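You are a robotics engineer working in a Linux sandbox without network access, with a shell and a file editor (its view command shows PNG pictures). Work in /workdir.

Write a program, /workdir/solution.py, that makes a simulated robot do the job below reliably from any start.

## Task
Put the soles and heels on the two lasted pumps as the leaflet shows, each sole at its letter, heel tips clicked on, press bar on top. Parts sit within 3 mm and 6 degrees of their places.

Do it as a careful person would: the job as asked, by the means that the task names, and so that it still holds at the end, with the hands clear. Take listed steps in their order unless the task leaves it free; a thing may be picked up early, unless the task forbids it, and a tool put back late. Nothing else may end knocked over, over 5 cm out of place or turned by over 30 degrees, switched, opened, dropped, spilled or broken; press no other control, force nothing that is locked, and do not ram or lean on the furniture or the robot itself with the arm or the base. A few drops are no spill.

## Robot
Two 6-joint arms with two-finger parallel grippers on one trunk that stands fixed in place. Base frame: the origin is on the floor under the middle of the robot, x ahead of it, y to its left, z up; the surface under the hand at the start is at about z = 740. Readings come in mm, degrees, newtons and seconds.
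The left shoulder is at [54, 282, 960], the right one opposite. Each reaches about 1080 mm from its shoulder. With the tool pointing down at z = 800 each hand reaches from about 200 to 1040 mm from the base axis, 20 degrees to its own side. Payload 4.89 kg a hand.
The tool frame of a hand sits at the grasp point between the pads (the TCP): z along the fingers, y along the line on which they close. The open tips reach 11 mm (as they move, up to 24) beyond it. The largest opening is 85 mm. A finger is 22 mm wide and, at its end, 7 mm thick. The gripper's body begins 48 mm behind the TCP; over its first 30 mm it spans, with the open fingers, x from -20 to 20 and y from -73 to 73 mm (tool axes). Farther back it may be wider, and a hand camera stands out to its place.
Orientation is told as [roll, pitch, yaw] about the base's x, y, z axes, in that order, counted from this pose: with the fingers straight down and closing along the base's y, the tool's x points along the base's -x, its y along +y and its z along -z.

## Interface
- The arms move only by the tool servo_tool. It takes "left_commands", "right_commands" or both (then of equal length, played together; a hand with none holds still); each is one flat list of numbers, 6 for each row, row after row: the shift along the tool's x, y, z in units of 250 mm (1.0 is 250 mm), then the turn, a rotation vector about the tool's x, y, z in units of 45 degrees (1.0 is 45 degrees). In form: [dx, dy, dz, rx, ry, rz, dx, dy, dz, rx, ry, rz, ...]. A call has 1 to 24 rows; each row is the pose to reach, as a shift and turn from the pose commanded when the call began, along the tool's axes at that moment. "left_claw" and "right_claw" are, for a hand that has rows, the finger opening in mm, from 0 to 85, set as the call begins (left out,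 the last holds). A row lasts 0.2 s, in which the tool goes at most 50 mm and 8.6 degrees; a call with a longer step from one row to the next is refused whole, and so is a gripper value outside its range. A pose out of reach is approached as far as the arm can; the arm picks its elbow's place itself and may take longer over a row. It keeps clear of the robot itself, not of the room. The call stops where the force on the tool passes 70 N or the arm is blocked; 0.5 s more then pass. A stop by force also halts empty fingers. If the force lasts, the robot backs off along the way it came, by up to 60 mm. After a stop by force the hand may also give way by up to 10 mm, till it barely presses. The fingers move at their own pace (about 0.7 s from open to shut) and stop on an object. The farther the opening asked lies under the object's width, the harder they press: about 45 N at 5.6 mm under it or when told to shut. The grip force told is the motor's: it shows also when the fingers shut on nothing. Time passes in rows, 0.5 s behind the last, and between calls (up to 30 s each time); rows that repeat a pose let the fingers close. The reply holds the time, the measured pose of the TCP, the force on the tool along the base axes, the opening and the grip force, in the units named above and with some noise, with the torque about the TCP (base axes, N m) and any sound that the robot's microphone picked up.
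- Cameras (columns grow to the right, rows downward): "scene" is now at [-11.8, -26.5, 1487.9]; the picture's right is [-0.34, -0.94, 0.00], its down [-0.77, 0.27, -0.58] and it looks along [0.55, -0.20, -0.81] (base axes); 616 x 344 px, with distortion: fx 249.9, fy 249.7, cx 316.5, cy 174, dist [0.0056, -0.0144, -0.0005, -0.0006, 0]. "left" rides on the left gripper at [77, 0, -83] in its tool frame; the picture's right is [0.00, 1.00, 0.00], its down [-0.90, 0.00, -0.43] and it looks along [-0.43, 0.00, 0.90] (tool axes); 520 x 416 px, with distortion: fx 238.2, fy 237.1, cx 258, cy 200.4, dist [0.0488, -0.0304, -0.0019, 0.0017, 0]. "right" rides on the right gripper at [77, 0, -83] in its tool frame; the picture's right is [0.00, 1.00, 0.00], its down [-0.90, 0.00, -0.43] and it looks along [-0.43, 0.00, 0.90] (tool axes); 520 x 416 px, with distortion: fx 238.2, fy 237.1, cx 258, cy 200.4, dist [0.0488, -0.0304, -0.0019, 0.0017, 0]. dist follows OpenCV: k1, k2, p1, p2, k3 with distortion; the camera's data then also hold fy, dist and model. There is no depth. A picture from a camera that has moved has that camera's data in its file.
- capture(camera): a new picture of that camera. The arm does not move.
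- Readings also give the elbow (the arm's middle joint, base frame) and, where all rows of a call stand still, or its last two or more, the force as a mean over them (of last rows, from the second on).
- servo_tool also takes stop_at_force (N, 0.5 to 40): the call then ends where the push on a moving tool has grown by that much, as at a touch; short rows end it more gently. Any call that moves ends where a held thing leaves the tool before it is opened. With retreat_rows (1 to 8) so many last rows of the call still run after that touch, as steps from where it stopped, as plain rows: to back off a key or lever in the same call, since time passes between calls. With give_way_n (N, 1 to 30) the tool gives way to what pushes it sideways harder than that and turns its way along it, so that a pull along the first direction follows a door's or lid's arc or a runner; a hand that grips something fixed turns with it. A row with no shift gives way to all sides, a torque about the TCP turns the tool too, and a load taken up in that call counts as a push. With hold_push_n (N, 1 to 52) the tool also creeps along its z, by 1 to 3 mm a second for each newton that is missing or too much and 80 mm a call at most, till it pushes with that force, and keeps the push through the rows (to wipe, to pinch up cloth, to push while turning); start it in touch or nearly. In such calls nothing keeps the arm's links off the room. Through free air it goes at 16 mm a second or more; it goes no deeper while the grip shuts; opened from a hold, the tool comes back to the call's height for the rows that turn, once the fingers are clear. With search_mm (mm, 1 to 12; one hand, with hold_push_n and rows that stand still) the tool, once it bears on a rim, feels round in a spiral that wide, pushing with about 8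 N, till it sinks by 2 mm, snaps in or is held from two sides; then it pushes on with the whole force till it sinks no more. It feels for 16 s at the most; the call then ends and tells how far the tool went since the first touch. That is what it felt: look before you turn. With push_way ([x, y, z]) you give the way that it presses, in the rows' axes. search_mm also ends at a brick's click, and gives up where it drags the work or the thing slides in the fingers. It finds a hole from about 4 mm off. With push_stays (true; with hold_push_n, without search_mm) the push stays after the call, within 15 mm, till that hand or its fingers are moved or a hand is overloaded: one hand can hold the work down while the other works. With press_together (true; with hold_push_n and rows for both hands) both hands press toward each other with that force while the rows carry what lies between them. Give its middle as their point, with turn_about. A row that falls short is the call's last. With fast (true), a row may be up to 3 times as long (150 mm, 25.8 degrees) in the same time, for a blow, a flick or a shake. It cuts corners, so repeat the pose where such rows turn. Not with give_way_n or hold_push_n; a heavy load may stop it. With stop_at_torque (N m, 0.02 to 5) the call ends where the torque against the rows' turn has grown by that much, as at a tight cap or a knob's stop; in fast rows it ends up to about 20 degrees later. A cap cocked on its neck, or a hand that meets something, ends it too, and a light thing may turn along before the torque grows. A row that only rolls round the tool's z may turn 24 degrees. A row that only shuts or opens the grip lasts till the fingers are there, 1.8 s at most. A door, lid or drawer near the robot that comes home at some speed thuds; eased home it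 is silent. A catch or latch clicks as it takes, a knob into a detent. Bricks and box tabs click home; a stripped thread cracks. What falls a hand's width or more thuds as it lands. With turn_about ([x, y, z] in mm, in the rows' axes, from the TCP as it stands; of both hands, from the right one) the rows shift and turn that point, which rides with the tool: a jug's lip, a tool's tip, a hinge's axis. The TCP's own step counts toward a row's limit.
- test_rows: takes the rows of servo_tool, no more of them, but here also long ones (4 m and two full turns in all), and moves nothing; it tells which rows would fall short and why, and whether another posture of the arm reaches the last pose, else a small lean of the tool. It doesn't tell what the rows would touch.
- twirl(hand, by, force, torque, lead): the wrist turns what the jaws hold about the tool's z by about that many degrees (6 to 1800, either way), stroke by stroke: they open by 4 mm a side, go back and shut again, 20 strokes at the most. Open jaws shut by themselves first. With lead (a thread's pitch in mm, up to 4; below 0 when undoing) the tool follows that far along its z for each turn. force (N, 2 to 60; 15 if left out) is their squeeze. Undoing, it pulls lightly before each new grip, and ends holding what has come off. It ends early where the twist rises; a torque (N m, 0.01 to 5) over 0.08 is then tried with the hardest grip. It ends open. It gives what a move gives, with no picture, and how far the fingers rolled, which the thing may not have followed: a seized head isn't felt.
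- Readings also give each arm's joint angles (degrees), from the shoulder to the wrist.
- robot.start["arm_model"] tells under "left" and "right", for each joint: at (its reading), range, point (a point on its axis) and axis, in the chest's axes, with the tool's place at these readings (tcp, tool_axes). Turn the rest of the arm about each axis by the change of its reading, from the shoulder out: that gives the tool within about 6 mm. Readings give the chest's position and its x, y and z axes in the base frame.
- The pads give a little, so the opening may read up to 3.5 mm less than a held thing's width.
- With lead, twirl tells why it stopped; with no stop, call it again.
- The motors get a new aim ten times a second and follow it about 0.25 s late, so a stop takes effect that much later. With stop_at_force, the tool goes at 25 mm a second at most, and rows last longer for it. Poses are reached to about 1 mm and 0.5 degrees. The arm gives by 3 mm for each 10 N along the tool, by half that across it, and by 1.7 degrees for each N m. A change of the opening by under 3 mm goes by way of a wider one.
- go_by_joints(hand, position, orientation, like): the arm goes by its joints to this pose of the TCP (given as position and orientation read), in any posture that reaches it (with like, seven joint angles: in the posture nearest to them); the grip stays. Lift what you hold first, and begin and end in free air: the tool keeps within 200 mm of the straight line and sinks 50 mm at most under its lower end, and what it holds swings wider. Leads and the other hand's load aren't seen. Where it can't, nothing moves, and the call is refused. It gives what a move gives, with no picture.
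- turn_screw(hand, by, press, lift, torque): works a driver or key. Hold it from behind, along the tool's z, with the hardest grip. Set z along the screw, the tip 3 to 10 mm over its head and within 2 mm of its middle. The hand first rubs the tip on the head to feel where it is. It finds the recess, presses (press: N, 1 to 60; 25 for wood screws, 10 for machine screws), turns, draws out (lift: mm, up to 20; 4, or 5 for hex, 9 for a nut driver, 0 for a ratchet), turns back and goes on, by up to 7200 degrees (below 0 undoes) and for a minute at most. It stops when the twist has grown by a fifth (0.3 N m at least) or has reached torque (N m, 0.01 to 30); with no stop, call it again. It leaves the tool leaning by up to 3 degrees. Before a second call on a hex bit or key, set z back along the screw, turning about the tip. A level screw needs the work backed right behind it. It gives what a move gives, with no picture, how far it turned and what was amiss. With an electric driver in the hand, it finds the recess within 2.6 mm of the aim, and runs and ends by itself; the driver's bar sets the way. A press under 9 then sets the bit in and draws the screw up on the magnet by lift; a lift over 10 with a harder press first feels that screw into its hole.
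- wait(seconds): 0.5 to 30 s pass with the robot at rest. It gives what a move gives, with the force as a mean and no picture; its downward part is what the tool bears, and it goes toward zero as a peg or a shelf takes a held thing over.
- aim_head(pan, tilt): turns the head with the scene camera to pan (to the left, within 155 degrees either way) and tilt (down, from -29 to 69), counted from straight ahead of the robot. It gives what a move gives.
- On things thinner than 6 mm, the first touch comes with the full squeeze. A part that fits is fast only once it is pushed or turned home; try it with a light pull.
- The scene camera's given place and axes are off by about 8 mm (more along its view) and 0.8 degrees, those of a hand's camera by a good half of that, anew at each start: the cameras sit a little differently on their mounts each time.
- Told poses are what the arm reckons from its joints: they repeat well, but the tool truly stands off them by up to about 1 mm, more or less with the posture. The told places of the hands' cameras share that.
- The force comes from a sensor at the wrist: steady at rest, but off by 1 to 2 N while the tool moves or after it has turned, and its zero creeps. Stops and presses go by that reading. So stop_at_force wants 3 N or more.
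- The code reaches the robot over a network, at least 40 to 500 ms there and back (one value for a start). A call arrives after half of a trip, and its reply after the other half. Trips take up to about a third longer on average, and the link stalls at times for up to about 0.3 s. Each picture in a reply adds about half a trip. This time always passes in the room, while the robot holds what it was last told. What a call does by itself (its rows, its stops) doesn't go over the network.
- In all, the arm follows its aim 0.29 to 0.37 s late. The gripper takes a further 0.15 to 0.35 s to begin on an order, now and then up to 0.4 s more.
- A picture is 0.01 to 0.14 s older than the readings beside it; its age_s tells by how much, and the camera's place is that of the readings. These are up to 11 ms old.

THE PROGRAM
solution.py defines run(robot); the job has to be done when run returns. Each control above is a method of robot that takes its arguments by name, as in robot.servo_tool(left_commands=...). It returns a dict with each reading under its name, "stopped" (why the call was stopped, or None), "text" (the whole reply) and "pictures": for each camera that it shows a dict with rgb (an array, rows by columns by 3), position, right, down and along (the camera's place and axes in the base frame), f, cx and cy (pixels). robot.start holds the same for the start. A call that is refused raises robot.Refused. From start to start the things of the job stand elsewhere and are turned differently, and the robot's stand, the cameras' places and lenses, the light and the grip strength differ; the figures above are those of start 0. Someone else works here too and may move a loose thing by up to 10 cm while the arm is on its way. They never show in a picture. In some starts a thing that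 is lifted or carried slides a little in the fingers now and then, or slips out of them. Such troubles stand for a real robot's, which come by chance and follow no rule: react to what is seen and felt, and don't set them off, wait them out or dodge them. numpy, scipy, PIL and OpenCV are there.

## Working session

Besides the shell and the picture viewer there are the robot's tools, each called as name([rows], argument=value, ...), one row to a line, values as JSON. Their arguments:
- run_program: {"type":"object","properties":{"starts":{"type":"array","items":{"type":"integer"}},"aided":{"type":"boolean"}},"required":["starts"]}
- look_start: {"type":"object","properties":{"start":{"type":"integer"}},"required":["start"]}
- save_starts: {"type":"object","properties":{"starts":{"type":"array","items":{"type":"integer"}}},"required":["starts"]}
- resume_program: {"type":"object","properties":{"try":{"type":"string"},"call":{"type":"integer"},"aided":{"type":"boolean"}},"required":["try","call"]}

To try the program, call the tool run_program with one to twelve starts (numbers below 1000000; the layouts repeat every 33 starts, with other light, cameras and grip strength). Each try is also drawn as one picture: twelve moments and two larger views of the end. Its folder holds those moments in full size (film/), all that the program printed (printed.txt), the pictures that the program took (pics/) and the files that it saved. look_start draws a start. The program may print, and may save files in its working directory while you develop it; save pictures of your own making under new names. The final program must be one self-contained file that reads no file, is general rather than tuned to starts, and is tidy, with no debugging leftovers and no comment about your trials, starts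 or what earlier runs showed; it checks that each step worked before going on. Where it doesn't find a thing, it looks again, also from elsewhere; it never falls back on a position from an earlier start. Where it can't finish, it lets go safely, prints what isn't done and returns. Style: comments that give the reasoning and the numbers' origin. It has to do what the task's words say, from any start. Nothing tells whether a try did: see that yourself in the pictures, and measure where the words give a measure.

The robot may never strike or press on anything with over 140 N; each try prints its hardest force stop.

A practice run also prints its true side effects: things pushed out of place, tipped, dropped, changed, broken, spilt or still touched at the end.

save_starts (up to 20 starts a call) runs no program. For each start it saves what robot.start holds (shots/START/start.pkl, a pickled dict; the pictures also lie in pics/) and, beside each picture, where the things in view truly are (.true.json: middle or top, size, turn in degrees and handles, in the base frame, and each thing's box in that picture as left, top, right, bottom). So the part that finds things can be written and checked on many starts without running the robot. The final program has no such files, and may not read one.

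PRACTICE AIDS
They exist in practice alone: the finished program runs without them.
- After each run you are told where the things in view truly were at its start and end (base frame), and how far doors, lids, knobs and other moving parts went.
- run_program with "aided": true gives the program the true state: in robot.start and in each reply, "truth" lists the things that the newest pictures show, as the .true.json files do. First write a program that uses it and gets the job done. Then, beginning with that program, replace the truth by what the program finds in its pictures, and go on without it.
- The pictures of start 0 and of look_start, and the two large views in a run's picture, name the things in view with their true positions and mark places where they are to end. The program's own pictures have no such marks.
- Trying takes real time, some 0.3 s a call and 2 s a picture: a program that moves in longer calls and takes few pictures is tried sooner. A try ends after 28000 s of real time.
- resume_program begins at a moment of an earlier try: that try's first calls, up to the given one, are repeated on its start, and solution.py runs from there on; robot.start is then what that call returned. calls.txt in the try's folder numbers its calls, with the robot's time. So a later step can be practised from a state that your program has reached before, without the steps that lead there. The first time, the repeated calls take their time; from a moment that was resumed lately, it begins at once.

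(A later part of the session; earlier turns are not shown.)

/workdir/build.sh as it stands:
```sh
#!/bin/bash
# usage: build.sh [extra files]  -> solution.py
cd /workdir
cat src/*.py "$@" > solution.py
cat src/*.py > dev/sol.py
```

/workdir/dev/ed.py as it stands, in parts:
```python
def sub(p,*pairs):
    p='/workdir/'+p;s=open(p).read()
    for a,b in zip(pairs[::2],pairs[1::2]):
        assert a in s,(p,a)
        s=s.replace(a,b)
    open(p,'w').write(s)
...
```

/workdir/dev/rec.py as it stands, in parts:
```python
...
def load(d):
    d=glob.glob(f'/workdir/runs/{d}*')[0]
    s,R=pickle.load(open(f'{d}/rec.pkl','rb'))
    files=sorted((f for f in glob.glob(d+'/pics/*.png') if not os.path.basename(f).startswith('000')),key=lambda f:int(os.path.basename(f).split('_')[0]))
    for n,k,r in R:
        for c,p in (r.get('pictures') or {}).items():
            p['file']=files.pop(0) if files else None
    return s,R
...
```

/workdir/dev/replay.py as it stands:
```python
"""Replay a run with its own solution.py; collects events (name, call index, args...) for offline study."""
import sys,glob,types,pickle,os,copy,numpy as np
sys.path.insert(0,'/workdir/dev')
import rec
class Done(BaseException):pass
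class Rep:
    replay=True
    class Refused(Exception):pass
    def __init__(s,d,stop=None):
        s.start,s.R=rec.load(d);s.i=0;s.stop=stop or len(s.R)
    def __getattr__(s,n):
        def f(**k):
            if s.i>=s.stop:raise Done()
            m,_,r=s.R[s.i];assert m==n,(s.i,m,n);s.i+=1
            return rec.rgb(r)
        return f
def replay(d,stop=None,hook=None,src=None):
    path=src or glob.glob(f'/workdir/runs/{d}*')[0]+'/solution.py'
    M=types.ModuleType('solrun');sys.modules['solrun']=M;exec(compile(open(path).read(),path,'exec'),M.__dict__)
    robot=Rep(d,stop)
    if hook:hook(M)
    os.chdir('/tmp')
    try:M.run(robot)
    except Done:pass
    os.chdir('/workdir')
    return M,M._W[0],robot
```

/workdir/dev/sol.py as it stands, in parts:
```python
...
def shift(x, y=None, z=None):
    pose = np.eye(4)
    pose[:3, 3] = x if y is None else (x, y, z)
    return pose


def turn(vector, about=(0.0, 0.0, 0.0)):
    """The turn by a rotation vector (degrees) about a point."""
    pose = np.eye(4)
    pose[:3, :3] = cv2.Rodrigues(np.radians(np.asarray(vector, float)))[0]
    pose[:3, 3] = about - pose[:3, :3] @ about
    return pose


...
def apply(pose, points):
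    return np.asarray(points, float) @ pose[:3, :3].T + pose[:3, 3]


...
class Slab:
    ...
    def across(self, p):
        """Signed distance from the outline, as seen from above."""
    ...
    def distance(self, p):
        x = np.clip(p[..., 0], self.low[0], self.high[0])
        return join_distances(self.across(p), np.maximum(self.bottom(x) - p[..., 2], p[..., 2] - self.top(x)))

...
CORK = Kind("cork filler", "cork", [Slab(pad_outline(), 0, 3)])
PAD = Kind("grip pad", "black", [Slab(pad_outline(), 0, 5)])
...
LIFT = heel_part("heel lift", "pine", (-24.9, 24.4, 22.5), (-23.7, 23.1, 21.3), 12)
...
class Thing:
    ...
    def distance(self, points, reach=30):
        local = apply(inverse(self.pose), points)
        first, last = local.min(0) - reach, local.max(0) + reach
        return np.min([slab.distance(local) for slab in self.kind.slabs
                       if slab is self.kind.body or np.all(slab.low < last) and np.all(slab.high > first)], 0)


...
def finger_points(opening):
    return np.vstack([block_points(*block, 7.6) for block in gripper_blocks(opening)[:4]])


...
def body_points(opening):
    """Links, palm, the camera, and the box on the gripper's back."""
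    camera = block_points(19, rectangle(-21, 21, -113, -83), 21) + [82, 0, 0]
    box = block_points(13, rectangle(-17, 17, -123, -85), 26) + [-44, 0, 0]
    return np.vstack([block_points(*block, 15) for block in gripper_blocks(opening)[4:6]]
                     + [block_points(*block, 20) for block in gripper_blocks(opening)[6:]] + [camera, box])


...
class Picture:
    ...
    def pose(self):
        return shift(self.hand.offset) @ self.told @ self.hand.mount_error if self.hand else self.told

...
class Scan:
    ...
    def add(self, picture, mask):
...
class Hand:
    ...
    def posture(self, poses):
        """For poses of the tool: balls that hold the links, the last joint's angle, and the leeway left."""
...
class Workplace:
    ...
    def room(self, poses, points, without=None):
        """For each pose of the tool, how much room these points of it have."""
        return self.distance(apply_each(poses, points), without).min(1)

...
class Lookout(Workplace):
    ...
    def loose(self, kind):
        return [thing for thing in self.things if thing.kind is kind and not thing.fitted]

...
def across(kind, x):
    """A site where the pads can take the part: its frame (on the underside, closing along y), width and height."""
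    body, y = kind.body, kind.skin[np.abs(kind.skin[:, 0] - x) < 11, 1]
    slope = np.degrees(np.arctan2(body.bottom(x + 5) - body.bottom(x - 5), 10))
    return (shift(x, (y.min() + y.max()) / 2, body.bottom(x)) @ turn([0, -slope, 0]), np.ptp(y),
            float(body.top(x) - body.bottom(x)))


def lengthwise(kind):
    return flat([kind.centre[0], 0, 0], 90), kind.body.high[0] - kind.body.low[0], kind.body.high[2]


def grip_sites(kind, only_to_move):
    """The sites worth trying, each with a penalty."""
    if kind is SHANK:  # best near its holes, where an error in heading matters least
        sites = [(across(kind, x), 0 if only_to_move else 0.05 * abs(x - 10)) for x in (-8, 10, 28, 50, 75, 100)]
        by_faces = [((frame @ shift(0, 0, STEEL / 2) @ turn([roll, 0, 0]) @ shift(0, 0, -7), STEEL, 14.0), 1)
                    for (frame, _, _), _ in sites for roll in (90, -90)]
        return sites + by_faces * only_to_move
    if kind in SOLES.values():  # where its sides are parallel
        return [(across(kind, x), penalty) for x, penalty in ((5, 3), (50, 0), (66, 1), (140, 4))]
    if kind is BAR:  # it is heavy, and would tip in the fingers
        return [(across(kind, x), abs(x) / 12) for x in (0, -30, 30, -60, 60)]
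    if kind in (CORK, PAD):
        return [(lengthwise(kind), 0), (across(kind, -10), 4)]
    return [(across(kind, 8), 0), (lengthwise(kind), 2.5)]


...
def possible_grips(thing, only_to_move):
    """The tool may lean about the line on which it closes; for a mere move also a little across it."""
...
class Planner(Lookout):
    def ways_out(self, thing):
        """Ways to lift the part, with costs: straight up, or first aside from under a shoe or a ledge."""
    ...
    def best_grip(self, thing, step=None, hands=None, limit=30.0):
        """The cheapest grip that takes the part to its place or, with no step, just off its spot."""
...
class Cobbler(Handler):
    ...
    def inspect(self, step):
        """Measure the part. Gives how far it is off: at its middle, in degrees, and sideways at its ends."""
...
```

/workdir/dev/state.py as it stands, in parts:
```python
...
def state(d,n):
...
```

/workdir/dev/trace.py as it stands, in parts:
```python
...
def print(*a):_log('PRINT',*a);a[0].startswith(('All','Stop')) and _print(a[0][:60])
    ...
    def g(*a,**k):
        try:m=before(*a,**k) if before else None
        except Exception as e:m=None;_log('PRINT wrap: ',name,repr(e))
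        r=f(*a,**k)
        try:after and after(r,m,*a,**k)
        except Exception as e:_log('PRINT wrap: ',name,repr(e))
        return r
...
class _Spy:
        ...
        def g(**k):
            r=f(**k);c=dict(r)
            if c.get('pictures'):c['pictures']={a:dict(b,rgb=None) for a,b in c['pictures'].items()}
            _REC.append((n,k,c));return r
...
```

```bash
cd /workdir; cat src/k_job.py; cat dev/trace.py dev/stress.py dev/state.py
```

```text
# ------------------------------------------------------------------------------------------------
# The job
# ------------------------------------------------------------------------------------------------

class Cobbler(Handler):
    def clicked(self):
        return self.noticed("snap", "click")

    def line_up(self, grip, step, height):
        """Hold the part over its place, as it now sits in the fingers."""
        for _ in range(3):
            grip.hand.play(grip.hand.line(grip.over(height), 20) + [grip.over(height)])
            if not self.sight(grip):
                return
            if self.check_place(grip, step) > 15:
                raise Setback("the %s has slid too far in the fingers" % grip.kind.name)

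    def lower(self, grip, step):
        """Bring the part down over its pins or into its pocket. Says whether it got there."""
        hand = grip.hand

        def sink(height, force, stride, guided=True):
            goal = shift((height - grip.height()) * UP) @ hand.pose if guided else grip.over(height)
            hand.feel(goal, force, stride)
            nearly = grip.drop + (2.5 if step.kind is TIP else 4.5)
            return grip.height() < max(height + 1.2, nearly) or self.clicked() or self.lost(grip)

        hand.play(hand.line(grip.over(max(step.entry, grip.drop) + 4), 4))
        if not step.pinned:
            return sink(grip.drop - 1, 5, 1, False)
        entered = sink(max(step.entry - 8, -2), 6, 1.2, False)
        if entered and step.entry > 12 and not self.lost(grip):
            if self.sight(grip):  # a thin part that misses the pins just tips in the fingers
                return False
            entered = sink(grip.drop + 3, 8, 2.5) and sink(grip.drop - 3, 5, 1.2)
        if not entered:
            hand.push(7, search_mm=3)
        return entered or sink(grip.drop - 3, 6, 1.5)

    def thread_on(self, grip, step):
        hand = grip.hand
        self.line_up(grip, step, step.clear)
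        for _ in range(3):
            self.line_up(grip, step, max(step.entry, grip.drop) + 10)
            if self.lower(grip, step):
                return
            hand.rise(step.entry + 12 - grip.height(), 5)
        raise Setback("the %s doesn't go on" % step.kind.name)

    def put_on(self, grip, step):
        hand = grip.hand
        self.move(hand, grip.over(step.clear))
        try:
            self.thread_on(grip, step)
        except Setback:
            if not self.lost(grip):  # what slips out here may well have fallen into place
                raise
        if step.kind is TIP and not self.clicked() and not self.lost(grip):
            hand.push(14)  # it would slide in the fingers at a little over 20 N
        self.let_go(grip)
        step.goal, step.thing = grip.goal, Thing(step.kind, grip.goal)
        step.thing.fitted = True
        self.things.append(step.thing)

    def reach_down(self, step, site, opening, depth):
        """Bring the fingertips down to a site on the work. Gives their pose there, and whether they touched."""
        hand = self.right
        poses = np.array([step.goal @ site @ shift(UP * finger_reach(opening)) @ DOWN @ turn([0, 0, flip])
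                          for flip in (0, 180)])
        room = np.minimum(np.minimum(self.link_room(hand, poses), self.room(poses, body_points(opening))), 10)
        pose = poses[np.argmax(room - 0.001 * np.abs(hand.posture(poses)[1] - hand.posture(hand.pose)[1]))]
        self.use(hand)
        self.move(hand, shift(step.clear * UP) @ pose, opening)
        return pose, hand.feel(shift(7 * UP) @ pose, 6, 4) or hand.feel(shift(-depth * UP) @ pose, 5)

    def touch(self, step, site, opening, force=5):
        """Set the fingertips on a site with this force, and lift them. Gives how high over the site they rested."""
        pose, _ = self.reach_down(step, site, opening, 2)
        self.right.push(force)
        height = (self.right.pose - pose)[2, 3]
        self.right.rise(step.clear)
        return height

    def gauge(self, step):
        """How much too high a part stands over the rim of its recess.

        Pictures can't tell: the gap round a part is as dark as the part. Touching the rim as well
        as the part takes out the arm's error.
        """
        frame, _, thickness = across(step.kind, 105 if step.kind is SHANK else 0)
        beside = (0, 23 * step.side) if step.kind is SHANK else (40, 0)
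        rim = self.touch(step, frame @ shift(*beside, step.recess), 0)
        return self.touch(step, frame @ shift(0, 0, max(thickness, step.recess)), 0) - rim

    def square_up(self, step):
        """Centre a part: at each site, one finger and then the other pushes it as far as its place."""
        kind, hand = step.kind, self.right
        sites = ([across(kind, 105 if kind is SHANK else 140)] if step.pinned
                 else [across(kind, 24), across(kind, -10), lengthwise(kind)])
        for frame, width, thickness in sites:
            # The fingers come down beside the part, both as it was seen and as it should lie.
            local = apply(inverse(step.goal @ frame) @ step.thing.pose, kind.skin)
            sides = np.r_[local[np.abs(local[:, 0]) < 13, 1], -width / 2, width / 2]
            aside, opening = (sides.min() + sides.max()) / 2, min(np.ptp(sides) + 10, 85)
            height = 0.3 * thickness
            if step.recess:  # it rests on the rim, so they must pass just over that
                height += step.recess + min(self.touch(step, frame @ shift(0, aside, step.recess), opening), 2)
            pose, blocked = self.reach_down(step, frame @ shift(0, aside, height), opening, 0)
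            play = (hand.opening - width) / 2
            for offset in () if blocked else (play, -play, 0):
                goal = shift((offset - aside) * (step.goal @ frame)[:3, 1]) @ pose
                hand.feel(goal, 8, way=(goal - hand.pose)[:3, 3])
            hand.rise(step.clear)

    def press(self, step, force):
        """Press a part down, the fingertips on both sides of its pins. Gives how much too high it stays."""
        top = shift(UP * step.kind.slabs[-1].top(np.zeros(1)))
        return self.touch(step, top, 0 if step.kind in (BAR, TIP) else 14, force)

    def inspect(self, step):
        """Measure the part. Gives how far it is off: at its middle, in degrees, and sideways at its ends."""
        kind, new = step.kind, self.look_closely(self.right, step.thing)
        self.things.remove(step.thing)
        step.thing = new
        if new is None:
            self.look_around(apply(step.goal, kind.centre))
            raise Setback("the %s is not at its place" % kind.name)
        new.fitted = True
        self.things.append(new)
        off = inverse(step.goal) @ new.pose
        aside = np.linalg.norm((apply(off, kind.skin) - kind.skin)[:, :2], axis=1).max()
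        return (*gap(off, np.eye(4), kind.centre), aside)

    def settle(self, step):
        """See that the part sits right, and help it if it doesn't."""
        for round_ in range(6 if step.recess else 3):
            distance, degrees, aside = self.inspect(step)
            if distance > (8 if step.pinned else 16) or degrees > (15 if step.pinned else 35):
                break
            if step.recess:
                if self.gauge(step) < 0.7:  # on the rim, its middle is too high by half the recess or more
                    return
                self.square_up(step)
            elif step.kind in SOLES.values() and aside > 2.5 and round_ < 2:
                self.square_up(step)
            elif step.kind is TIP and not self.clicked():
                if self.press(step, 45 if round_ else 25) < 1.5 and round_:
                    return
            elif distance < 1.7 and degrees < 3.5 or self.press(step, 12) < 2 and distance < 3:
                return
        step.thing.fitted, step.thing = False, None
        raise Setback("it doesn't sit right, and has to come off again")

    def locate(self, step):
        """The loose part for this step. Of twins, the one that lies more to the shoe's side."""
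        if not self.loose(step.kind):
            self.survey()
        if not self.loose(step.kind):
            self.look_around(apply(self.jig_pose, self.jig.centre))
        if not self.loose(step.kind):
            raise Setback("no %s is to be seen" % step.kind.name)
        return max(self.loose(step.kind), key=lambda thing: (self.on_shoes(thing), step.side * thing.centre[1]))

    def follow_sole(self, step):
        """A pad's pocket is in the outsole, which has some play on the pins."""
        sole = next(thing for thing in self.things if thing.kind is SOLES[step.side])
        lying = inverse(self.jig_pose) @ sole.pose
        pocket = apply(lying, np.r_[POCKET * [1, step.side], RISE + LEATHER])
        step.places = [flat([*pocket[:2], RISE + LEATHER], heading_of(lying))]

    def do(self, step):
        if step.kind is PAD:
            self.follow_sole(step)
        for _ in range(12):
            try:
                self.free_hands()
                if not step.thing:
                    grip = self.take(self.locate(step), step)
                    if grip.goal is None:  # it was only to be moved
                        continue
                    self.put_on(grip, step)
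                self.settle(step)
                return
            except Setback as trouble:
                print("%s: %s" % (step.name, trouble))
        raise Setback("no success with the " + step.name)

    def withdraw(self):
        """Leave the hands empty and clear of the work."""
        for hand in self.hands:
            with contextlib.suppress(Setback):
                self.free_hands()
            if hand.grip:  # there is no way to a free spot, so set it down where it is
                hand.feel(shift((BENCH - hand.pose[2, 3]) * UP) @ hand.pose, 5, 4)
                self.let_go(hand.grip)
            with contextlib.suppress(Setback):
                self.move(hand, self.rest_pose(hand), 85)


def run(robot):
    cobbler, steps = Cobbler(robot), leaflet()
    try:
        cobbler.find_jig()
        cobbler.survey()
        while steps:
            cobbler.do(steps[0])
            del steps[0]
    except Setback as trouble:  # later parts would cover the fault, so the work ends here
        print("Stopped: %s. Not done: %s." % (trouble, ", ".join(step.name for step in steps)))
    else:
        print("All parts are on.")
    if cobbler.jig_pose is not None:
        cobbler.withdraw()

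# ---- dev wrapper: log and record ----
import pickle as _pk, time as _tm, traceback as _tb
_LOG=[];_REC=[]
def _f(v,n=1):return '('+' '.join(f'{x:.{n}f}' for x in np.ravel(v))+')'
def _p(T):return _f(T[:3,3])+_f(rotation_vector(T))
def _t(t):return f'{t.kind.name} {t.merit:.2f}{_f(t.centre,0)}h{heading_of(t.pose):.0f} t{angle(t.pose[:3,2],UP):.0f}' if t else 'None'
def _log(*a):_LOG.append(f'{len(_REC)} '+' '.join(str(x) for x in a))
_print=print
def print(*a):_log('PRINT',*a);a[0].startswith(('All','Stop')) and _print(a[0][:60])
def _g(g):
    if not g:return 'None'
    return f"{g.hand.name[0]} c{g.cost:.1f} tip{_f(apply(g.tool,[0,0,finger_reach(g.width)]))} z{_f(g.tool[:3,2],2)} x{_f(g.tool[:3,0],1)} w{g.width:.0f}/{g.opening:.0f} drop {g.drop} out{_f(g.way_out[1],0)}"
def _wrap(cls,name,after=None,before=None):
    f=getattr(cls,name,None)
    if f is None:return
    def g(*a,**k):
        try:m=before(*a,**k) if before else None
        except Exception as e:m=None;_log('PRINT wrap: ',name,repr(e))
        r=f(*a,**k)
        try:after and after(r,m,*a,**k)
        except Exception as e:_log('PRINT wrap: ',name,repr(e))
        return r
    setattr(cls,name,g)
_W=[]
def _tr(k,T):
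    c=apply(T,k.centre+([0,0,12.5] if k is BAR else 0));ts=[t for t in (_REC[-1][2].get('truth') or []) if t['name']==k.name]
    if not ts:return ''
    t=min(ts,key=lambda t:np.linalg.norm(t['centre']-c))
    if np.linalg.norm(t['centre']-c)>60:return ''
    return 'true'+_f(t['centre']-c)+'y%.0f t%s'%((t['yaw']+(0 if k is BAR else 90)-heading_of(T)+180)%360-180,t.get('tilt'))
def _play(r,m,h,poses,**o):
    claw=o.pop(h.name+'_claw',None)
    if not(o or r or (claw is not None and len(poses)==1 and claw<85)):return
    W=_W[0];x=''
    if h.grip and h.grip.goal is not None:g=h.grip;x='part'+_p(inverse(g.goal)@h.pose@inverse(g.tool))
    _log('   play',h.name[0],len(poses),'claw %.0f'%claw if claw is not None else '',*[f'{k[:9]}={v}' for k,v in o.items() if k!='push_way'],'STOP '+r[:60] if r else '','off'+_f(h.pose[:3,3]-poses[-1][:3,3]),'F'+_f(h.force),'w',h.opening,x,*[f'{k}={v}' for k,v in h.reply.items() if 'sound' in k or 'heard' in k])
_wrap(Hand,'play',_play)
_wrap(Cobbler,'__init__',lambda r,m,W,*a:_W.insert(0,W))
_wrap(Cobbler,'find_jig',lambda r,m,W:_log('jig',_p(W.jig_pose),*[_p(h.mount_error)+_f(h.offset) for h in W.hands]))
_wrap(Cobbler,'survey',lambda r,m,W:_log('survey',' | '.join(_t(t) for t in W.things if not t.fitted and t.kind.name!='clutter')))
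_wrap(Cobbler,'look_around',lambda r,m,W,*a,**k:_log('around',' | '.join(_t(t) for t in W.things if t not in m)),lambda W,*a,**k:list(W.things))
_wrap(Cobbler,'do',None,lambda W,s:_log('STEP',s.name,round(_tm.process_time())))
_wrap(Cobbler,'look_closely',lambda r,m,W,h,t,**k:None if t.fitted else _log(' close',h.name[0],_t(r),_tr(r.kind,r.pose) if r else ''))
_wrap(Cobbler,'pick',None,lambda W,t,g:_log(' pick',_g(g)))
_wrap(Cobbler,'free_spot',lambda r,m,*a:_log(' spot',_p(r)))
_fit=fit;_last=[0,0]
def fit(*a,**k):
    r=_fit(*a,**k);_last[0]=max(_last[0],r[1]);_last[1]+=1;return r
def _s0(W,g,*a):_last[:]=[0,0];return g.tool
_wrap(Cobbler,"sight",lambda r,m,W,g,*a:_log('  sight %.2f/%d'%tuple(_last),_p(m@inverse(g.tool)),'SLID' if r else '',_tr(g.kind,g.hand.pose@inverse(g.tool))),_s0)
_wrap(Cobbler,'inspect',lambda r,m,W,s,*a:_log(' inspect',_p(shift(-s.kind.centre)@inverse(s.goal)@s.thing.pose@shift(s.kind.centre)),round(s.thing.merit,2),_tr(s.kind,s.goal)))
_wrap(Cobbler,'gauge',lambda r,m,W,s:_log(' gauge %.2f'%r,_tr(s.kind,s.goal)))
_wrap(Cobbler,'touch',lambda r,m,W,s,*a:_log('   play touch %.2f'%r))
_wrap(Hand,'rise',lambda r,m,h,d,*a:d<3 and _log('   play rise %.2f %.2f'%(d,h.pose[2,3]-m),_f(h.force)),lambda h,*a:h.pose[2,3])
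for _n in('square_up','press','lay_down','rake'):_wrap(Cobbler,_n,None,lambda W,*a,_n=_n:_log(' '+_n.upper()))
class _Spy:
    def __init__(s,r):s._r=r
    def __getattr__(s,n):
        f=getattr(s._r,n)
        if n in('start','Refused'):return f
        def g(**k):
            r=f(**k);c=dict(r)
            if c.get('pictures'):c['pictures']={a:dict(b,rgb=None) for a,b in c['pictures'].items()}
            _REC.append((n,k,c));return r
        return g
_run=run
def run(robot):
    try:_run(_Spy(robot))
    except Exception:
        _LOG.append(_tb.format_exc());_print("CRASH",_tb.format_exc()[-300:])
    finally:
        open('log.txt','w').write('\n'.join(_LOG)+'\n')
        if 'replay' not in type(robot).__dict__:_pk.dump((robot.start,_REC),open('rec.pkl','wb'))
# ---- dev: misplace corks and pads on purpose ----
_lower=Cobbler.lower;_rng=np.random.default_rng()
def _bad(W,g,s):
    if not s.pinned and _rng.random()<0.5:
        a=_rng.uniform(0,6.3);r=_rng.uniform(1.5,3.5)
        g.tool=flat([r*np.cos(a),r*np.sin(a),0],_rng.uniform(-5,5))@g.tool;_log(' STRESS')
    return _lower(W,g,s)
Cobbler.lower=_bad
"""state(run, call): the Workplace of a run at that call, rebuilt with the current sources (cached)."""
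from replay import *
def state(d,n):
    fn=f'/workdir/dev/st_{d}_{n}.pkl'
    if not os.path.exists(fn):
        def hook(M):
            M._print=lambda *a:None
            if hasattr(M,'_lower'):M.Cobbler.lower=M._lower
        M,W,rb=replay(d,n,hook)
        th=[(t.kind.name,t.pose,t.fitted,t.kind.guises.index(t.guise),(t.kind.body.outline,t.kind.body.high[2]) if t.kind.name=='clutter' else [s for s,b in M.BOARDS.items() if b is t.kind]) for t in W.things]
        pickle.dump((W.jig_pose,th,[(h.mount_error,h.offset,h.greens,h.pose,h.opening,h.grip and (h.grip.kind.name,h.grip.tool,h.grip.width,h.grip.goal)) for h in W.hands]),open(fn,'wb'))
    import sol
    jig,th,H=pickle.load(open(fn,'rb'));W=sol.Cobbler(Rep(d));W.jig_pose=jig
    K={k.name:k for k in [*sol.STOCK,sol.PLATE]}
    for name,pose,fitted,g,x in th:
        k=sol.Kind('clutter',None,[sol.Slab(x[0],0,x[1])],spacing=20) if name=='clutter' else sol.BOARDS[x[0]] if name=='parts board' else K[name].guises[g]
        t=sol.Thing(k,pose);t.fitted=fitted;W.things.append(t)
    for h,v in zip(W.hands,H):
        h.mount_error,h.offset,h.greens,h.pose,h.opening,g=v
        if g:h.grip=sol.Grip(K[g[0]],g[1],g[2],5,0);h.grip.goal=g[3];h.grip.hand=h
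    return W
```

```bash
cd /workdir; ls dev; ls shots/11 shots/11/pics; python3 - <<'E'
import json,glob
for f in glob.glob('/workdir/shots/11/pics/*scene*.true.json'):
    d=json.load(open(f))
    for t in (d if isinstance(d,list) else d.get('things',d)):
        print(t)
E
```

```text
a.png
b.png
ba.py
cam.py
col.pkl
collect.py
data.py
ed.py
ev.py
ev_015.pkl
ev_017_start40.pkl
ev_017_start45.pkl
ev_017_start47.pkl
ev_017_start53.pkl
ev_017_start54.pkl
ev_017_start65.pkl
f1.py
f2.py
fake.py
good_017.py
gt.pkl
jig0.pkl
left28.pkl
left28b.pkl
lg.sh
lib0.py
lst.py
parts28.pkl
parts28b.pkl
plan.py
r0.png
rec.py
replay.py
s0.png
s1.png
s2.png
shapefit.py
shapefitb.py
sheet.py
show.py
sol.py
sol_old.py
st_020_start110_572.pkl
state.py
stress.py
sum.py
survey.pkl
sweep.py
t.py
trace.py
truth.txt
viz.py
x1.py
x2.py
x3.py
x4.py
x5.py
x6.py
x7.py
shots/11:
pics
start.pkl

shots/11/pics:
000_left.json
000_left.png
000_left.true.json
000_right.json
000_right.png
000_right.true.json
000_scene.json
000_scene.png
000_scene.true.json
{'name': 'steel shank', 'centre': [698.0, 133.0, 758.0], 'size': [14.0, 142.0, 36.0], 'yaw': -3.0, 'tilt': 21, 'foot_top_z': [717.0, 800.0], 'box': [176, 139, 217, 154]}
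{'name': 'cork filler', 'centre': [693.0, 67.0, 755.0], 'size': [41.0, 46.0, 3.0], 'yaw': -85.0, 'tilt': 0, 'foot_top_z': [754.0, 757.0], 'box': [211, 137, 223, 149]}
{'name': 'left outsole', 'centre': [642.0, -8.0, 774.0], 'size': [73.0, 248.0, 41.0], 'yaw': -90.0, 'tilt': 0, 'foot_top_z': [754.0, 795.0], 'box': [225, 114, 258, 177]}
{'name': 'grip pad', 'centre': [771.0, 69.0, 756.0], 'size': [41.0, 46.0, 5.0], 'yaw': -90.0, 'tilt': 0, 'foot_top_z': [754.0, 759.0], 'box': [207, 122, 219, 133]}
{'name': 'heel block', 'centre': [325.0, 88.0, 748.0], 'size': [51.0, 55.0, 16.0], 'yaw': -85.0, 'tilt': 0, 'foot_top_z': [740.0, 756.0], 'box': [220, 231, 241, 254]}
{'name': 'heel trim', 'centre': [601.0, 147.0, 756.0], 'size': [46.0, 50.0, 4.0], 'yaw': -90.0, 'tilt': 0, 'foot_top_z': [754.0, 758.0], 'box': [188, 162, 204, 177]}
{'name': 'heel lift', 'centre': [945.0, 74.0, 746.0], 'size': [45.0, 49.0, 12.0], 'yaw': 60.0, 'tilt': 0, 'foot_top_z': [740.0, 752.0], 'box': [198, 94, 212, 105]}
{'name': 'steel shank', 'centre': [389.0, -416.0, 752.0], 'size': [14.0, 142.0, 36.0], 'yaw': 10.0, 'tilt': 21, 'foot_top_z': [711.0, 794.0], 'box': [366, 160, 404, 183]}
{'name': 'cork filler', 'centre': [666.0, -533.0, 755.0], 'size': [41.0, 46.0, 3.0], 'yaw': -93.0, 'tilt': 0, 'foot_top_z': [754.0, 757.0], 'box': [373, 102, 385, 111]}
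{'name': 'right outsole', 'centre': [619.0, -453.0, 774.0], 'size': [73.0, 248.0, 41.0], 'yaw': -93.0, 'tilt': 0, 'foot_top_z': [754.0, 795.0], 'box': [350, 90, 381, 145]}
{'name': 'grip pad', 'centre': [744.0, -537.0, 756.0], 'size': [41.0, 46.0, 5.0], 'yaw': -93.0, 'tilt': 0, 'foot_top_z': [754.0, 759.0], 'box': [365, 88, 376, 97]}
{'name': 'heel block', 'centre': [443.0, -592.0, 753.0], 'size': [51.0, 55.0, 16.0], 'yaw': 25.0, 'tilt': 8, 'foot_top_z': [740.0, 766.0], 'box': [412, 136, 429, 154]}
{'name': 'heel trim', 'centre': [569.0, -606.0, 756.0], 'size': [46.0, 50.0, 4.0], 'yaw': -93.0, 'tilt': 0, 'foot_top_z': [754.0, 758.0], 'box': [399, 112, 415, 123]}
{'name': 'heel lift', 'centre': [881.0, -472.0, 746.0], 'size': [45.0, 49.0, 12.0], 'yaw': 65.0, 'tilt': 0, 'foot_top_z': [740.0, 752.0], 'box': [334, 73, 345, 83]}
{'name': 'press bar', 'centre': [480.0, -227.0, 758.0], 'size': [260.0, 24.0, 36.0], 'yaw': -95.0, 'tilt': 0, 'foot_top_z': [740.0, 776.0], 'box': [279, 155, 358, 181]}
{'name': 'heel tip', 'centre': [769.0, 147.0, 758.0], 'size': [42.0, 47.0, 8.0], 'yaw': -90.0, 'tilt': 0, 'foot_top_z': [754.0, 762.0], 'box': [183, 126, 197, 139]}
```

```bash
cd /workdir; tail -30 runs/020_start110/log.txt | cut -c1-250; cat dev/viz.py dev/fake.py dev/x5.py
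```

```text
558    play l 3  stop_at_f=8  off(0.2 0.0 0.2) F(0.1 0.5 0.1) w 44.3 part(0.3 -0.2 3.2)(0.2 -0.1 -0.0)
559    play l 6  stop_at_f=5 STOP stopped in row 6 (left hand): the force on the tool changed  off(0.1 0.0 2.8) F(0.2 0.1 0.6) w 44.3 part(0.4 -0.3 -0.2)(0.1 -0.1 -0.0)
560    play l 1 claw 53  off(0.0 -0.1 0.0) F(0.1 0.0 0.1) w 53.3 part(0.4 -0.3 -0.2)(0.2 -0.1 -0.0)
566  inspect (0.2 -0.2 -1.0)(-0.3 -0.1 0.0) 0.83 true(0.1 -0.5 0.3)y0 t0
566 STEP heel lift on pump R 68
572  close r heel lift 0.96(880 -472 747)h155 t1 true(0.7 0.1 -1.2)y0 t0
572 PRINT heel lift on pump R: the fingers can't get at the heel lift
576  close r heel lift 0.98(881 -472 746)h155 t0 true(0.2 -0.1 0.3)y0 t0
576 PRINT heel lift on pump R: the fingers can't get at the heel lift
580  close r heel lift 0.97(881 -472 746)h155 t0 true(0.3 0.0 -0.3)y0 t0
580 PRINT heel lift on pump R: the fingers can't get at the heel lift
584  close r heel lift 0.92(881 -472 745)h155 t0 true(0.2 0.2 0.8)y0 t0
584 PRINT heel lift on pump R: the fingers can't get at the heel lift
588  close r heel lift 0.97(881 -472 746)h155 t0 true(0.5 0.2 -0.1)y0 t0
588 PRINT heel lift on pump R: the fingers can't get at the heel lift
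592  close r heel lift 0.96(881 -472 746)h155 t0 true(0.3 0.0 0.2)y0 t0
592 PRINT heel lift on pump R: the fingers can't get at the heel lift
596  close r heel lift 0.98(881 -472 746)h155 t0 true(0.4 0.1 -0.4)y0 t0
596 PRINT heel lift on pump R: the fingers can't get at the heel lift
600  close r heel lift 0.96(881 -472 746)h155 t0 true(0.3 0.2 -0.4)y0 t0
600 PRINT heel lift on pump R: the fingers can't get at the heel lift
604  close r heel lift 0.98(881 -472 746)h155 t0 true(0.4 0.1 -0.4)y0 t0
604 PRINT heel lift on pump R: the fingers can't get at the heel lift
608  close r heel lift 0.98(881 -472 746)h155 t0 true(0.4 0.1 -0.1)y0 t0
608 PRINT heel lift on pump R: the fingers can't get at the heel lift
612  close r heel lift 0.96(881 -472 745)h155 t1 true(0.1 0.0 1.1)y0 t0
612 PRINT heel lift on pump R: the fingers can't get at the heel lift
616  close r heel lift 0.97(881 -472 746)h155 t0 true(0.4 0.2 -0.3)y0 t0
616 PRINT heel lift on pump R: the fingers can't get at the heel lift
616 PRINT Stopped: no success with the heel lift on pump R. Not done: heel lift on pump R, heel tip on pump L, heel tip on pump R, press bar.
import cv2,numpy as np
from sol import *
def overlay(pic,items,scale=3,box=None,gain=1.0,reach=None,size=None):
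    """items: list of (edges,pose,colour)"""
    pts=[(pic.project(apply(T,e[:,0])),c) for e,T,c in items]
    if box is None:
        a=np.vstack([p for p,_ in pts]);box=np.r_[a.min(0)-12,a.max(0)+12]
    box=np.array(box,float)
    if size:
        c=(box[:2]+box[2:])/2;scale=min(size[0]/(box[2]-box[0]),size[1]/(box[3]-box[1]));box=np.r_[c-np.array(size)/scale/2,c+np.array(size)/scale/2]
    M=np.array([[scale,0,-box[0]*scale],[0,scale,-box[1]*scale]])
    im=cv2.warpAffine(np.ascontiguousarray(pic.rgb[...,::-1]),M,size or (int((box[2]-box[0])*scale),int((box[3]-box[1])*scale)),flags=cv2.INTER_CUBIC)
    im=np.clip(im*float(gain),0,255).astype(np.uint8)
    for (e,T,c),(p,_) in zip(items,pts):
        if reach:
            f=pic.find_edges(e,T,reach);p=pic.project(apply(T,f[0]))
        for q in (p-box[:2])*scale:
            if np.abs(q).max()<5000:cv2.circle(im,(int(q[0]*16),int(q[1]*16)),14,c,-1,cv2.LINE_AA,4)
    return im
def sheet(ims,cols,name='a.png'):
    h=max(i.shape[0] for i in ims);w=max(i.shape[1] for i in ims);rows=-(-len(ims)//cols)
    out=np.zeros((rows*h,cols*w,3),np.uint8)
    for k,i in enumerate(ims):out[k//cols*h:k//cols*h+i.shape[0],k%cols*w:k%cols*w+i.shape[1]]=i
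    cv2.imwrite('/workdir/dev/'+name,out)
def label(im,text,y=14,c=(255,255,255)):
    cv2.putText(im,text,(3,y),0,0.45,(0,0,0),3,cv2.LINE_AA);cv2.putText(im,text,(3,y),0,0.45,c,1,cv2.LINE_AA);return im
# kinematic stand-in for the robot, to catch slips in the code
from sol import *
import pickle
class Fake:
    class Refused(Exception):pass
    def __init__(s,start):
        s.start=start;s.state=dict(start);s.T={};s.n=0
        for n in('left','right'):
            T=shift(start[n+'_position']);T[:3,:3]=Rotation.from_euler('xyz',start[n+'_orientation'],degrees=True).as_matrix()@DOWN[:3,:3];s.T[n]=T
    def servo_tool(s,**k):
        for n in s.T:
            if n+'_commands' in k:
                r=np.reshape(k[n+'_commands'],(-1,6));prev=np.eye(4);assert len(r)<=24
                for x in r:
                    M=shift(x[:3]*250)@turn(x[3:]*45);g=gap(prev,M);assert g[0]<=50 and g[1]<=8.6,g;prev=M
                s.T[n]=s.T[n]@M;s.state['t']+=0.5+0.2*len(r)
                s.state[n+'_position']=s.T[n][:3,3].tolist();s.state[n+'_orientation']=Rotation.from_matrix(s.T[n][:3,:3]@DOWN[:3,:3]).as_euler('xyz',degrees=True).tolist()
                if n+'_claw' in k:s.state[n+'_grip_width']=k[n+'_claw']
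        return dict(s.state)
    def capture(s,camera):
        p=dict(s.start['pictures'][camera])
        if camera!='scene':
            C=s.T[camera]@MOUNT;p.update(position=C[:3,3],right=C[:3,0],down=C[:3,1],along=C[:3,2])
        return dict(pictures={camera:p},truth=[])
import sys;sys.path.insert(0,'dev')
from fake import *
import rec
s,R=rec.load('019_start99')
W=Cobbler(Fake(s));W.jig_pose=shift(587,-170,835);W.things=[Thing(PLATE,W.jig_pose)]
for st in leaflet():
    st.hand=W.hands[0];st.goal=W.jig_pose@st.places[0];st.thing=Thing(st.kind,st.goal);st.thing.fitted=True;W.things.append(st.thing)
    if st.recess:print(st.name,W.gauge(st))
    if st.recess or st.kind in SOLES.values():W.square_up(st)
    if not st.recess:print(st.name,W.press(st,12))
W.withdraw()
```

```bash
cd /workdir; cat dev/ed.py; cat dev/plan.py; cat dev/sum.py; python3 - <<'E'
import sys;sys.path.insert(0,'dev')
from ed import *
import inspect
print(inspect.signature(sub))
E
grep -h "PRINT" runs/0{16,17,19,20}*/log.txt | cut -d: -f2- | sort | uniq -c | sort -rn | head -40
```

```text
def sub(p,*pairs):
    p='/workdir/'+p;s=open(p).read()
    for a,b in zip(pairs[::2],pairs[1::2]):
        assert a in s,(p,a)
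        s=s.replace(a,b)
    open(p,'w').write(s)
def between(p,a,b,new):
    p='/workdir/'+p;s=open(p).read();i=s.index(a);j=s.index(b,i+1) if b else len(s)
    open(p,'w').write(s[:i]+new+s[j:])
from data import *
import sys
def desc(g,t):
    if g is None:return 'NONE'
    T=t.pose@g.tool;tip=apply(g.tool,[0,0,finger_reach(g.width)])
    return f"{g.hand.name[0]} c{g.cost:.1f} x{tip[0]:.0f} w{g.width:.0f}/{g.opening:.0f} sl{angle(-T[:3,2],UP):.0f}"+(f" d{g.drop:.0f}" if g.drop is not None else '')+(' slide' if np.abs(g.way_out[1][:2]).max()>1 else '')
if __name__=='__main__':
  for s in map(int,sys.argv[1:]):
    W=load(s);t0=time.time();P=iter(W.survey[3:9]+W.survey[12:])
    W.view=lambda *a,**k:next(P)
    Planner.survey(W);t1=time.time()
    miss=[t['name'] for t in W.truth if not any(x.kind is t['kind'] and np.linalg.norm((x.centre-t['centre'])[:2])<6 for x in W.things)]
    out=[]
    for st in leaflet():
        L=W.loose(st.kind)
        if not L:out.append('no '+st.kind.name);continue
        t=max(L,key=lambda t:st.side*t.centre[1])
        tr=[u for u in W.truth if u['kind'] is t.kind and np.linalg.norm((t.centre-u['centre'])[:2])<30 and u['close']]
        if tr:
            P=iter(tr[0]['close']*2);t2=W.look_closely(None,t);W.things.remove(t);W.things.append(t2);t=t2
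        g=W.best_grip(t,st);o=st.kind.name.split()[-1]+' '+desc(g,t)
        if g is None or g.cost>10:
            g=W.best_grip(t);o+=' => '+desc(g,t)
            if g:
                W.things.remove(t)
                try:p=W.free_spot(g,t);o+=f' to {p[:3,3].round()} {angle(p[:3,2],UP):.0f}'
                except Setback as e:o+=str(e)
                W.things.append(t)
        out+=[o]*bool(g is None or g.cost>6 or '=>' in o);W.things.remove(t);n=Thing(st.kind,W.jig_pose@st.places[0]);n.fitted=True;W.things.append(n)
    print(s,round(t1-t0),round(time.time()-t1),'missing',miss,'clutter',[(*(t.centre[:2]-W.jig_pose[:2,3]).astype(int).tolist(),int(t.high[2]-740)) for t in W.things if t.kind.name=='clutter' and (s==35 or t.centre[1]-W.jig_pose[1,3]<480)],'\n   ',' | '.join(out))
"""sum.py runprefix : only the noteworthy log lines"""
import sys,glob,re
for d in sorted(glob.glob(f'/workdir/runs/{sys.argv[1]}*')):
    L=open(d+'/log.txt').read().split('\n');out=[];step='';last=None
    for i,l in enumerate(L):
        w=l.split()
        if len(w)<2:continue
        if w[1]=='STEP':step=' '.join(w[2:-1]).replace(' on pump','').split(' ',1)[1];continue
        if w[1] in('PRINT','SQUARE_UP','PRESS','LAY_DOWN','RAKE') or 'SLID' in l or ('hold_push' in l and 'hold_push=5' not in l) or not w[0].isdigit():
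            t=re.sub(r'\s+',' ',l)
            if w[1]=='PRINT':t=w[0]+' '+t.split(': ',1)[-1][:60]
            if 'hold_push' in l:t=w[0]+(' SEARCH' if 'search' in l else ' PUSH')
            if 'SLID' in l:t=w[0]+' SLID'
            key=(step,t.split(' ',1)[-1])
            if key==last:out[-1]+='+'
            else:out.append((f'[{step}] ' if not last or last[0]!=step else '')+t)
            last=key
    print(d.split('/')[-1],'last:',step,'|','; '.join(out)[-1500:])
(p, *pairs)
     53  the fingers can't get at the cork filler
     28  the left hand did not get there: it fell short
     12  the fingers can't get at the heel lift
      5  the fingers did not close on the cork filler as they should
      4  it doesn't sit right, and has to come off again
      3  the steel shank is not to be made out in the fingers
      3  the fingers did not close on the steel shank as they should
      3  no success with the grip pad on pump L. Not done: grip pad on pump L, grip pad on pump R, heel block on pump L, heel block on pump R, heel trim on pump L, heel trim on pump R, heel lift on pump L, heel lift on pump R, heel tip on pump L, heel tip on pump R, press bar.
      3  no press bar is to be seen
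      2  the press bar slipped out
      2  the press bar doesn't go on
      2  the heel lift slipped out
      2  the heel block slipped out
      2  no success with the cork filler on pump R. Not done: cork filler on pump R, left outsole on pump L, right outsole on pump R, grip pad on pump L, grip pad on pump R, heel block on pump L, heel block on pump R, heel trim on pump L, heel trim on pump R, heel lift on pump L, heel lift on pump R, heel tip on pump L, heel tip on pump R, press bar.
      2  no success with the cork filler on pump L. Not done: cork filler on pump L, cork filler on pump R, left outsole on pump L, right outsole on pump R, grip pad on pump L, grip pad on pump R, heel block on pump L, heel block on pump R, heel trim on pump L, heel trim on pump R, heel lift on pump L, heel lift on pump R, heel tip on pump L, heel tip on pump R, press bar.
      1 783 PRINT All parts are on.
      1 772 PRINT All parts are on.
      1 726 PRINT All parts are on.
      1 646 PRINT All parts are on.
      1 584 PRINT All parts are on.
      1  the right hand did not get there: stopped in row 1 (right hand): the held thing left the tool; the commanded pose is now the measured one
      1  the press bar seems to have been moved
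      1  the left outsole is not to be made out in the fingers
      1  the left hand did not get there: stopped in row 7 (left hand): the force on the tool passed its limit at 89 N (the readings are from after the stop); the commanded pose is now the measured one
      1  the left hand did not get there: stopped in row 7 (left hand): the force on the tool passed its limit at 88 N (the readings are from after the stop); the commanded pose is now the measured one
      1  the left hand did not get there: stopped in row 6 (left hand): the force on the tool passed its limit at 88 N (the readings are from after the stop); the commanded pose is now the measured one
      1  the left hand did not get there: stopped in row 6 (left hand): the force on the tool passed its limit at 83 N (the readings are from after the stop); the commanded pose is now the measured one
      1  the left hand did not get there: stopped in row 6 (left hand): the force on the tool passed its limit at 76 N (the readings are from after the stop); the commanded pose is now the measured one
      1  the left hand did not get there: stopped in row 5 (left hand): the force on the tool passed its limit at 83 N (the readings are from after the stop); the commanded pose is now the measured one
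      1  the left hand did not get there: stopped in row 3 (left hand): the force on the tool passed its limit at 78 N (the readings are from after the stop); the commanded pose is now the measured one
      1  the left hand did not get there: stopped in row 2 (left hand): the force on the tool passed its limit at 82 N (the readings are from after the stop); the commanded pose is now the measured one
      1  the heel trim slipped out
      1  the cork filler slipped out
      1  no success with the heel lift on pump R. Not done: heel lift on pump R, heel tip on pump L, heel tip on pump R, press bar.
      1  no clear way for the right hand
      1  it is 3.2 mm and 3.8 degrees off
      1  it is 0.4 mm and 180.0 degrees off
      1  it is 0.4 mm and 179.9 degrees off
      1  it is 0.3 mm and 180.0 degrees off
```

```bash
cd /workdir; python3 - <<'E'
import sys;sys.path.insert(0,'dev')
from ed import *
sub('src/i_grip.py','''def grip_sites(kind, only_to_move):''','''def askew(kind, heading):
    """Between the two outermost points at any heading. The part may turn in such a grip."""
    skin = apply(turn([0, 0, -heading]), kind.skin)
    x, y, _ = (skin[skin[:, 1].argmin()] + skin[skin[:, 1].argmax()]) / 2
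    return turn([0, 0, heading]) @ shift(x, y, 0), np.ptp(skin[:, 1]), kind.body.high[2]


def grip_sites(kind, only_to_move):''',
'''    if kind in (CORK, PAD):
        return [(lengthwise(kind), 0), (across(kind, -10), 4)]
    return [(across(kind, 8), 0), (lengthwise(kind), 2.5)]
''','''    others = [(askew(kind, heading), 7) for heading in (-68, -45, -22, 22, 45, 68)] * only_to_move
    if kind in (CORK, PAD):
        return [(lengthwise(kind), 0), (across(kind, -10), 4)] + others
    return [(across(kind, 8), 0), (lengthwise(kind), 2.5)] + others
''')
E
./build.sh dev/trace.py; cat > dev/x8.py <<'E'
import sys;sys.path.insert(0,'dev')
from state import *
import sol,time
from sol import *
W=state('020_start110',572)
t=W.loose(LIFT)[0]
t0=time.time();g=W.best_grip(t,limit=40);print(time.time()-t0)
if g:
    T=t.pose@g.tool;print(g.cost,g.hand.name,T.round(2),g.width,g.opening,g.way_in,g.way_out,g.bite)
E
OMP_NUM_THREADS=1 timeout 300 python3 dev/x8.py
```

```text
1.7779288291931152
```

```bash
cd /workdir; cat > dev/x8.py <<'E'
import sys;sys.path.insert(0,'dev')
from state import *
import sol,time
from sol import *
W=state('020_start110',572)
t=W.loose(LIFT)[0];h=W.right
print(W.jig_pose.round(1),h.base)
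G=possible_grips(t,True);P=t.pose@np.array([g.tool for g in G])
balls,roll,lee=h.posture(P)
d=W.distance(balls,reach=90)-h.BALL_RADII
body=np.array([W.room(p[None],body_points(round(g.width)))[0] for p,g in zip(P,G)])
fing=np.array([W.room(p[None],finger_points(round(g.width)+6),t)[0] for p,g in zip(P,G)])
m=np.minimum(np.minimum(d.min(1),lee+10),body+5);m[fing<0.3]=-99
seen=set()
for i in np.argsort(-m)[:400]:
    k=tuple(P[i,:3,:3].round(2).ravel())
    if k in seen:continue
    seen.add(k)
    if len(seen)>25:break
    print(round(m[i],1),'z',P[i,:3,2].round(2),'x',P[i,:3,0].round(2),d[i].round(),round(lee[i]),round(body[i]),round(fing[i],1),round(G[i].cost,1),G[i].bite)
print([(round(c,1),np.round(w[1])) for c,w in W.ways_out(t)])
E
OMP_NUM_THREADS=1 timeout 300 python3 dev/x8.py
```

```text
[[   1.     0.     0.   587.1]
 [  -0.     1.    -0.  -219.4]
 [  -0.     0.     1.   834.6]
 [   0.     0.     0.     1. ]] [  59.9 -419.9  960. ]
19.0 z [ 0.6   0.22 -0.77] x [-0.73 -0.25 -0.64] [ 93.  80.  26. 105.  99.  64.  20.] 97 14 10.6 14.2 3.3
12.5 z [ 0.72  0.26 -0.65] x [0.61 0.21 0.76] [ 78.  67.  16.  16. 105.  79.  37.] 36 7 11.4 17.0 2.4
11.5 z [ 0.64  0.05 -0.77] x [-0.77  0.11 -0.63] [110. 105.  59.  91.  92.  55.  12.] 133 6 0.5 12.3 7
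10.2 z [ 0.57  0.3  -0.77] x [-0.75 -0.19 -0.63] [ 84.  67.  10. 104.  96.  69.  28.] 83 11 1.3 12.7 5.5
10.2 z [ 0.57  0.3  -0.77] x [0.75 0.19 0.63] [ 84.  67.  10. 104.  96.  69.  28.] 39 13 1.3 12.7 5.5
9.4 z [ 0.76 -0.04 -0.65] x [-0.65  0.04 -0.76] [114. 115.  12.  20. 107.  66.  23.] 146 4 11.5 17.0 2.4
7.5 z [ 0.43  0.26 -0.86] x [0.84 0.24 0.49] [ 96.  78.  19. 119.  79.  51.  16.] 43 2 1.5 11.9 5.5
7.5 z [ 0.43  0.26 -0.86] x [-0.84 -0.24 -0.49] [ 96.  78.  19. 119.  79.  51.  16.] 102 2 1.5 11.9 5.5
6.9 z [ 0.62  0.14 -0.77] x [-0.7  -0.32 -0.63] [101.  92.  43.  98.  95.  58.  14.] 112 2 5.1 17.4 2.4
5.6 z [ 0.46  0.17 -0.87] x [-0.82 -0.29 -0.49] [106.  92.  37. 118.  73.  43.   6.] 118 1 7.1 10.3 7
5.5 z [ 0.72  0.26 -0.65] x [-0.61 -0.21 -0.76] [ 78.  67.  16.  16. 105.  79.  37.] 78 1 11.4 17.0 2.4
5.3 z [ 0.36  0.34 -0.87] x [-0.64 -0.58 -0.5 ] [ 91.  68.   5. 113.  76.  51.  20.] 91 5 3.5 9.4 10.5
5.3 z [ 0.63 -0.03 -0.77] x [-0.77  0.05 -0.64] [120. 119.  77.  90.  88.  50.   5.] 153 7 3.6 10.2 10.5
4.4 z [ 0.76  0.03 -0.65] x [-0.64  0.12 -0.76] [103. 103.  17.  18. 109.  70.  28.] 129 -1 4.9 18.2 2.4
4.3 z [ 0.63 -0.03 -0.77] x [ 0.77 -0.05  0.64] [121. 119.  77.  98.  91.  53.   5.] -6 3 11.7 16.2 2.4
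3.5 z [ 0.6   0.22 -0.77] x [0.73 0.25 0.64] [ 93.  80.  26. 106. 100.  64.  20.] 41 -1 11.5 16.2 2.4
3.5 z [ 0.74  0.2  -0.65] x [-0.59 -0.29 -0.76] [ 84.  77.  30.  11. 113.  74.  33.] 90 -2 4.9 18.2 2.4
2.8 z [ 0.71 -0.26 -0.65] x [-0.55  0.35 -0.75] [145. 155.   3.  13.  29.  37.  19.] 155 1 5.7 11.2 2.4
2.8 z [ 0.71 -0.26 -0.65] x [ 0.55 -0.35  0.75] [145. 155.   3.  13.  29.  37.  19.] 4 3 5.7 11.2 2.4
2.8 z [ 0.14  0.31 -0.94] x [-0.41 -0.85 -0.34] [97. 71.  5. 92. 55. 42. 21.] 112 -2 11.4 10.1 2.4
2.3 z [ 0.18  0.31 -0.93] x [-0.72 -0.61 -0.34] [99. 75. 10. 90. 51. 37. 15.] 110 -3 4.8 15.8 2.4
2.3 z [ 0.69  0.32 -0.64] x [0.64 0.14 0.76] [69. 56.  2. 13. 88. 83. 43.] 31 19 1.2 13.4 5.5
2.3 z [ 0.69  0.32 -0.64] x [-0.64 -0.14 -0.76] [69. 56.  2. 14. 88. 83. 43.] 65 -2 2.3 13.7 4.4
2.2 z [ 0.76 -0.04 -0.65] x [ 0.65 -0.04  0.76] [114. 115.  12.  20. 107.  66.  23.] -8 2 11.5 17.0 2.4
2.2 z [ 0.75 -0.11 -0.65] x [-0.65 -0.04 -0.76] [123. 128.   3.  16. 104.  64.  21.] 164 -3 5.2 18.2 2.4
[(0.0, array([0., 0., 8.])), (0.0, array([ 0.,  0., 18.])), (0.7, array([20.,  0.,  8.])), (0.7, array([20.,  0., 18.])), (0.7, array([19.,  8.,  8.])), (0.7, array([19.,  8., 18.])), (0.7, array([14., 14.,  8.])), (0.7, array([14., 14., 18.])), (0.7, array([ 8., 19.,  8.])), (0.7, array([ 8., 19., 18.])), (0.7, array([ 0., 20.,  8.])), (0.7, array([ 0., 20., 18.]))]
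```

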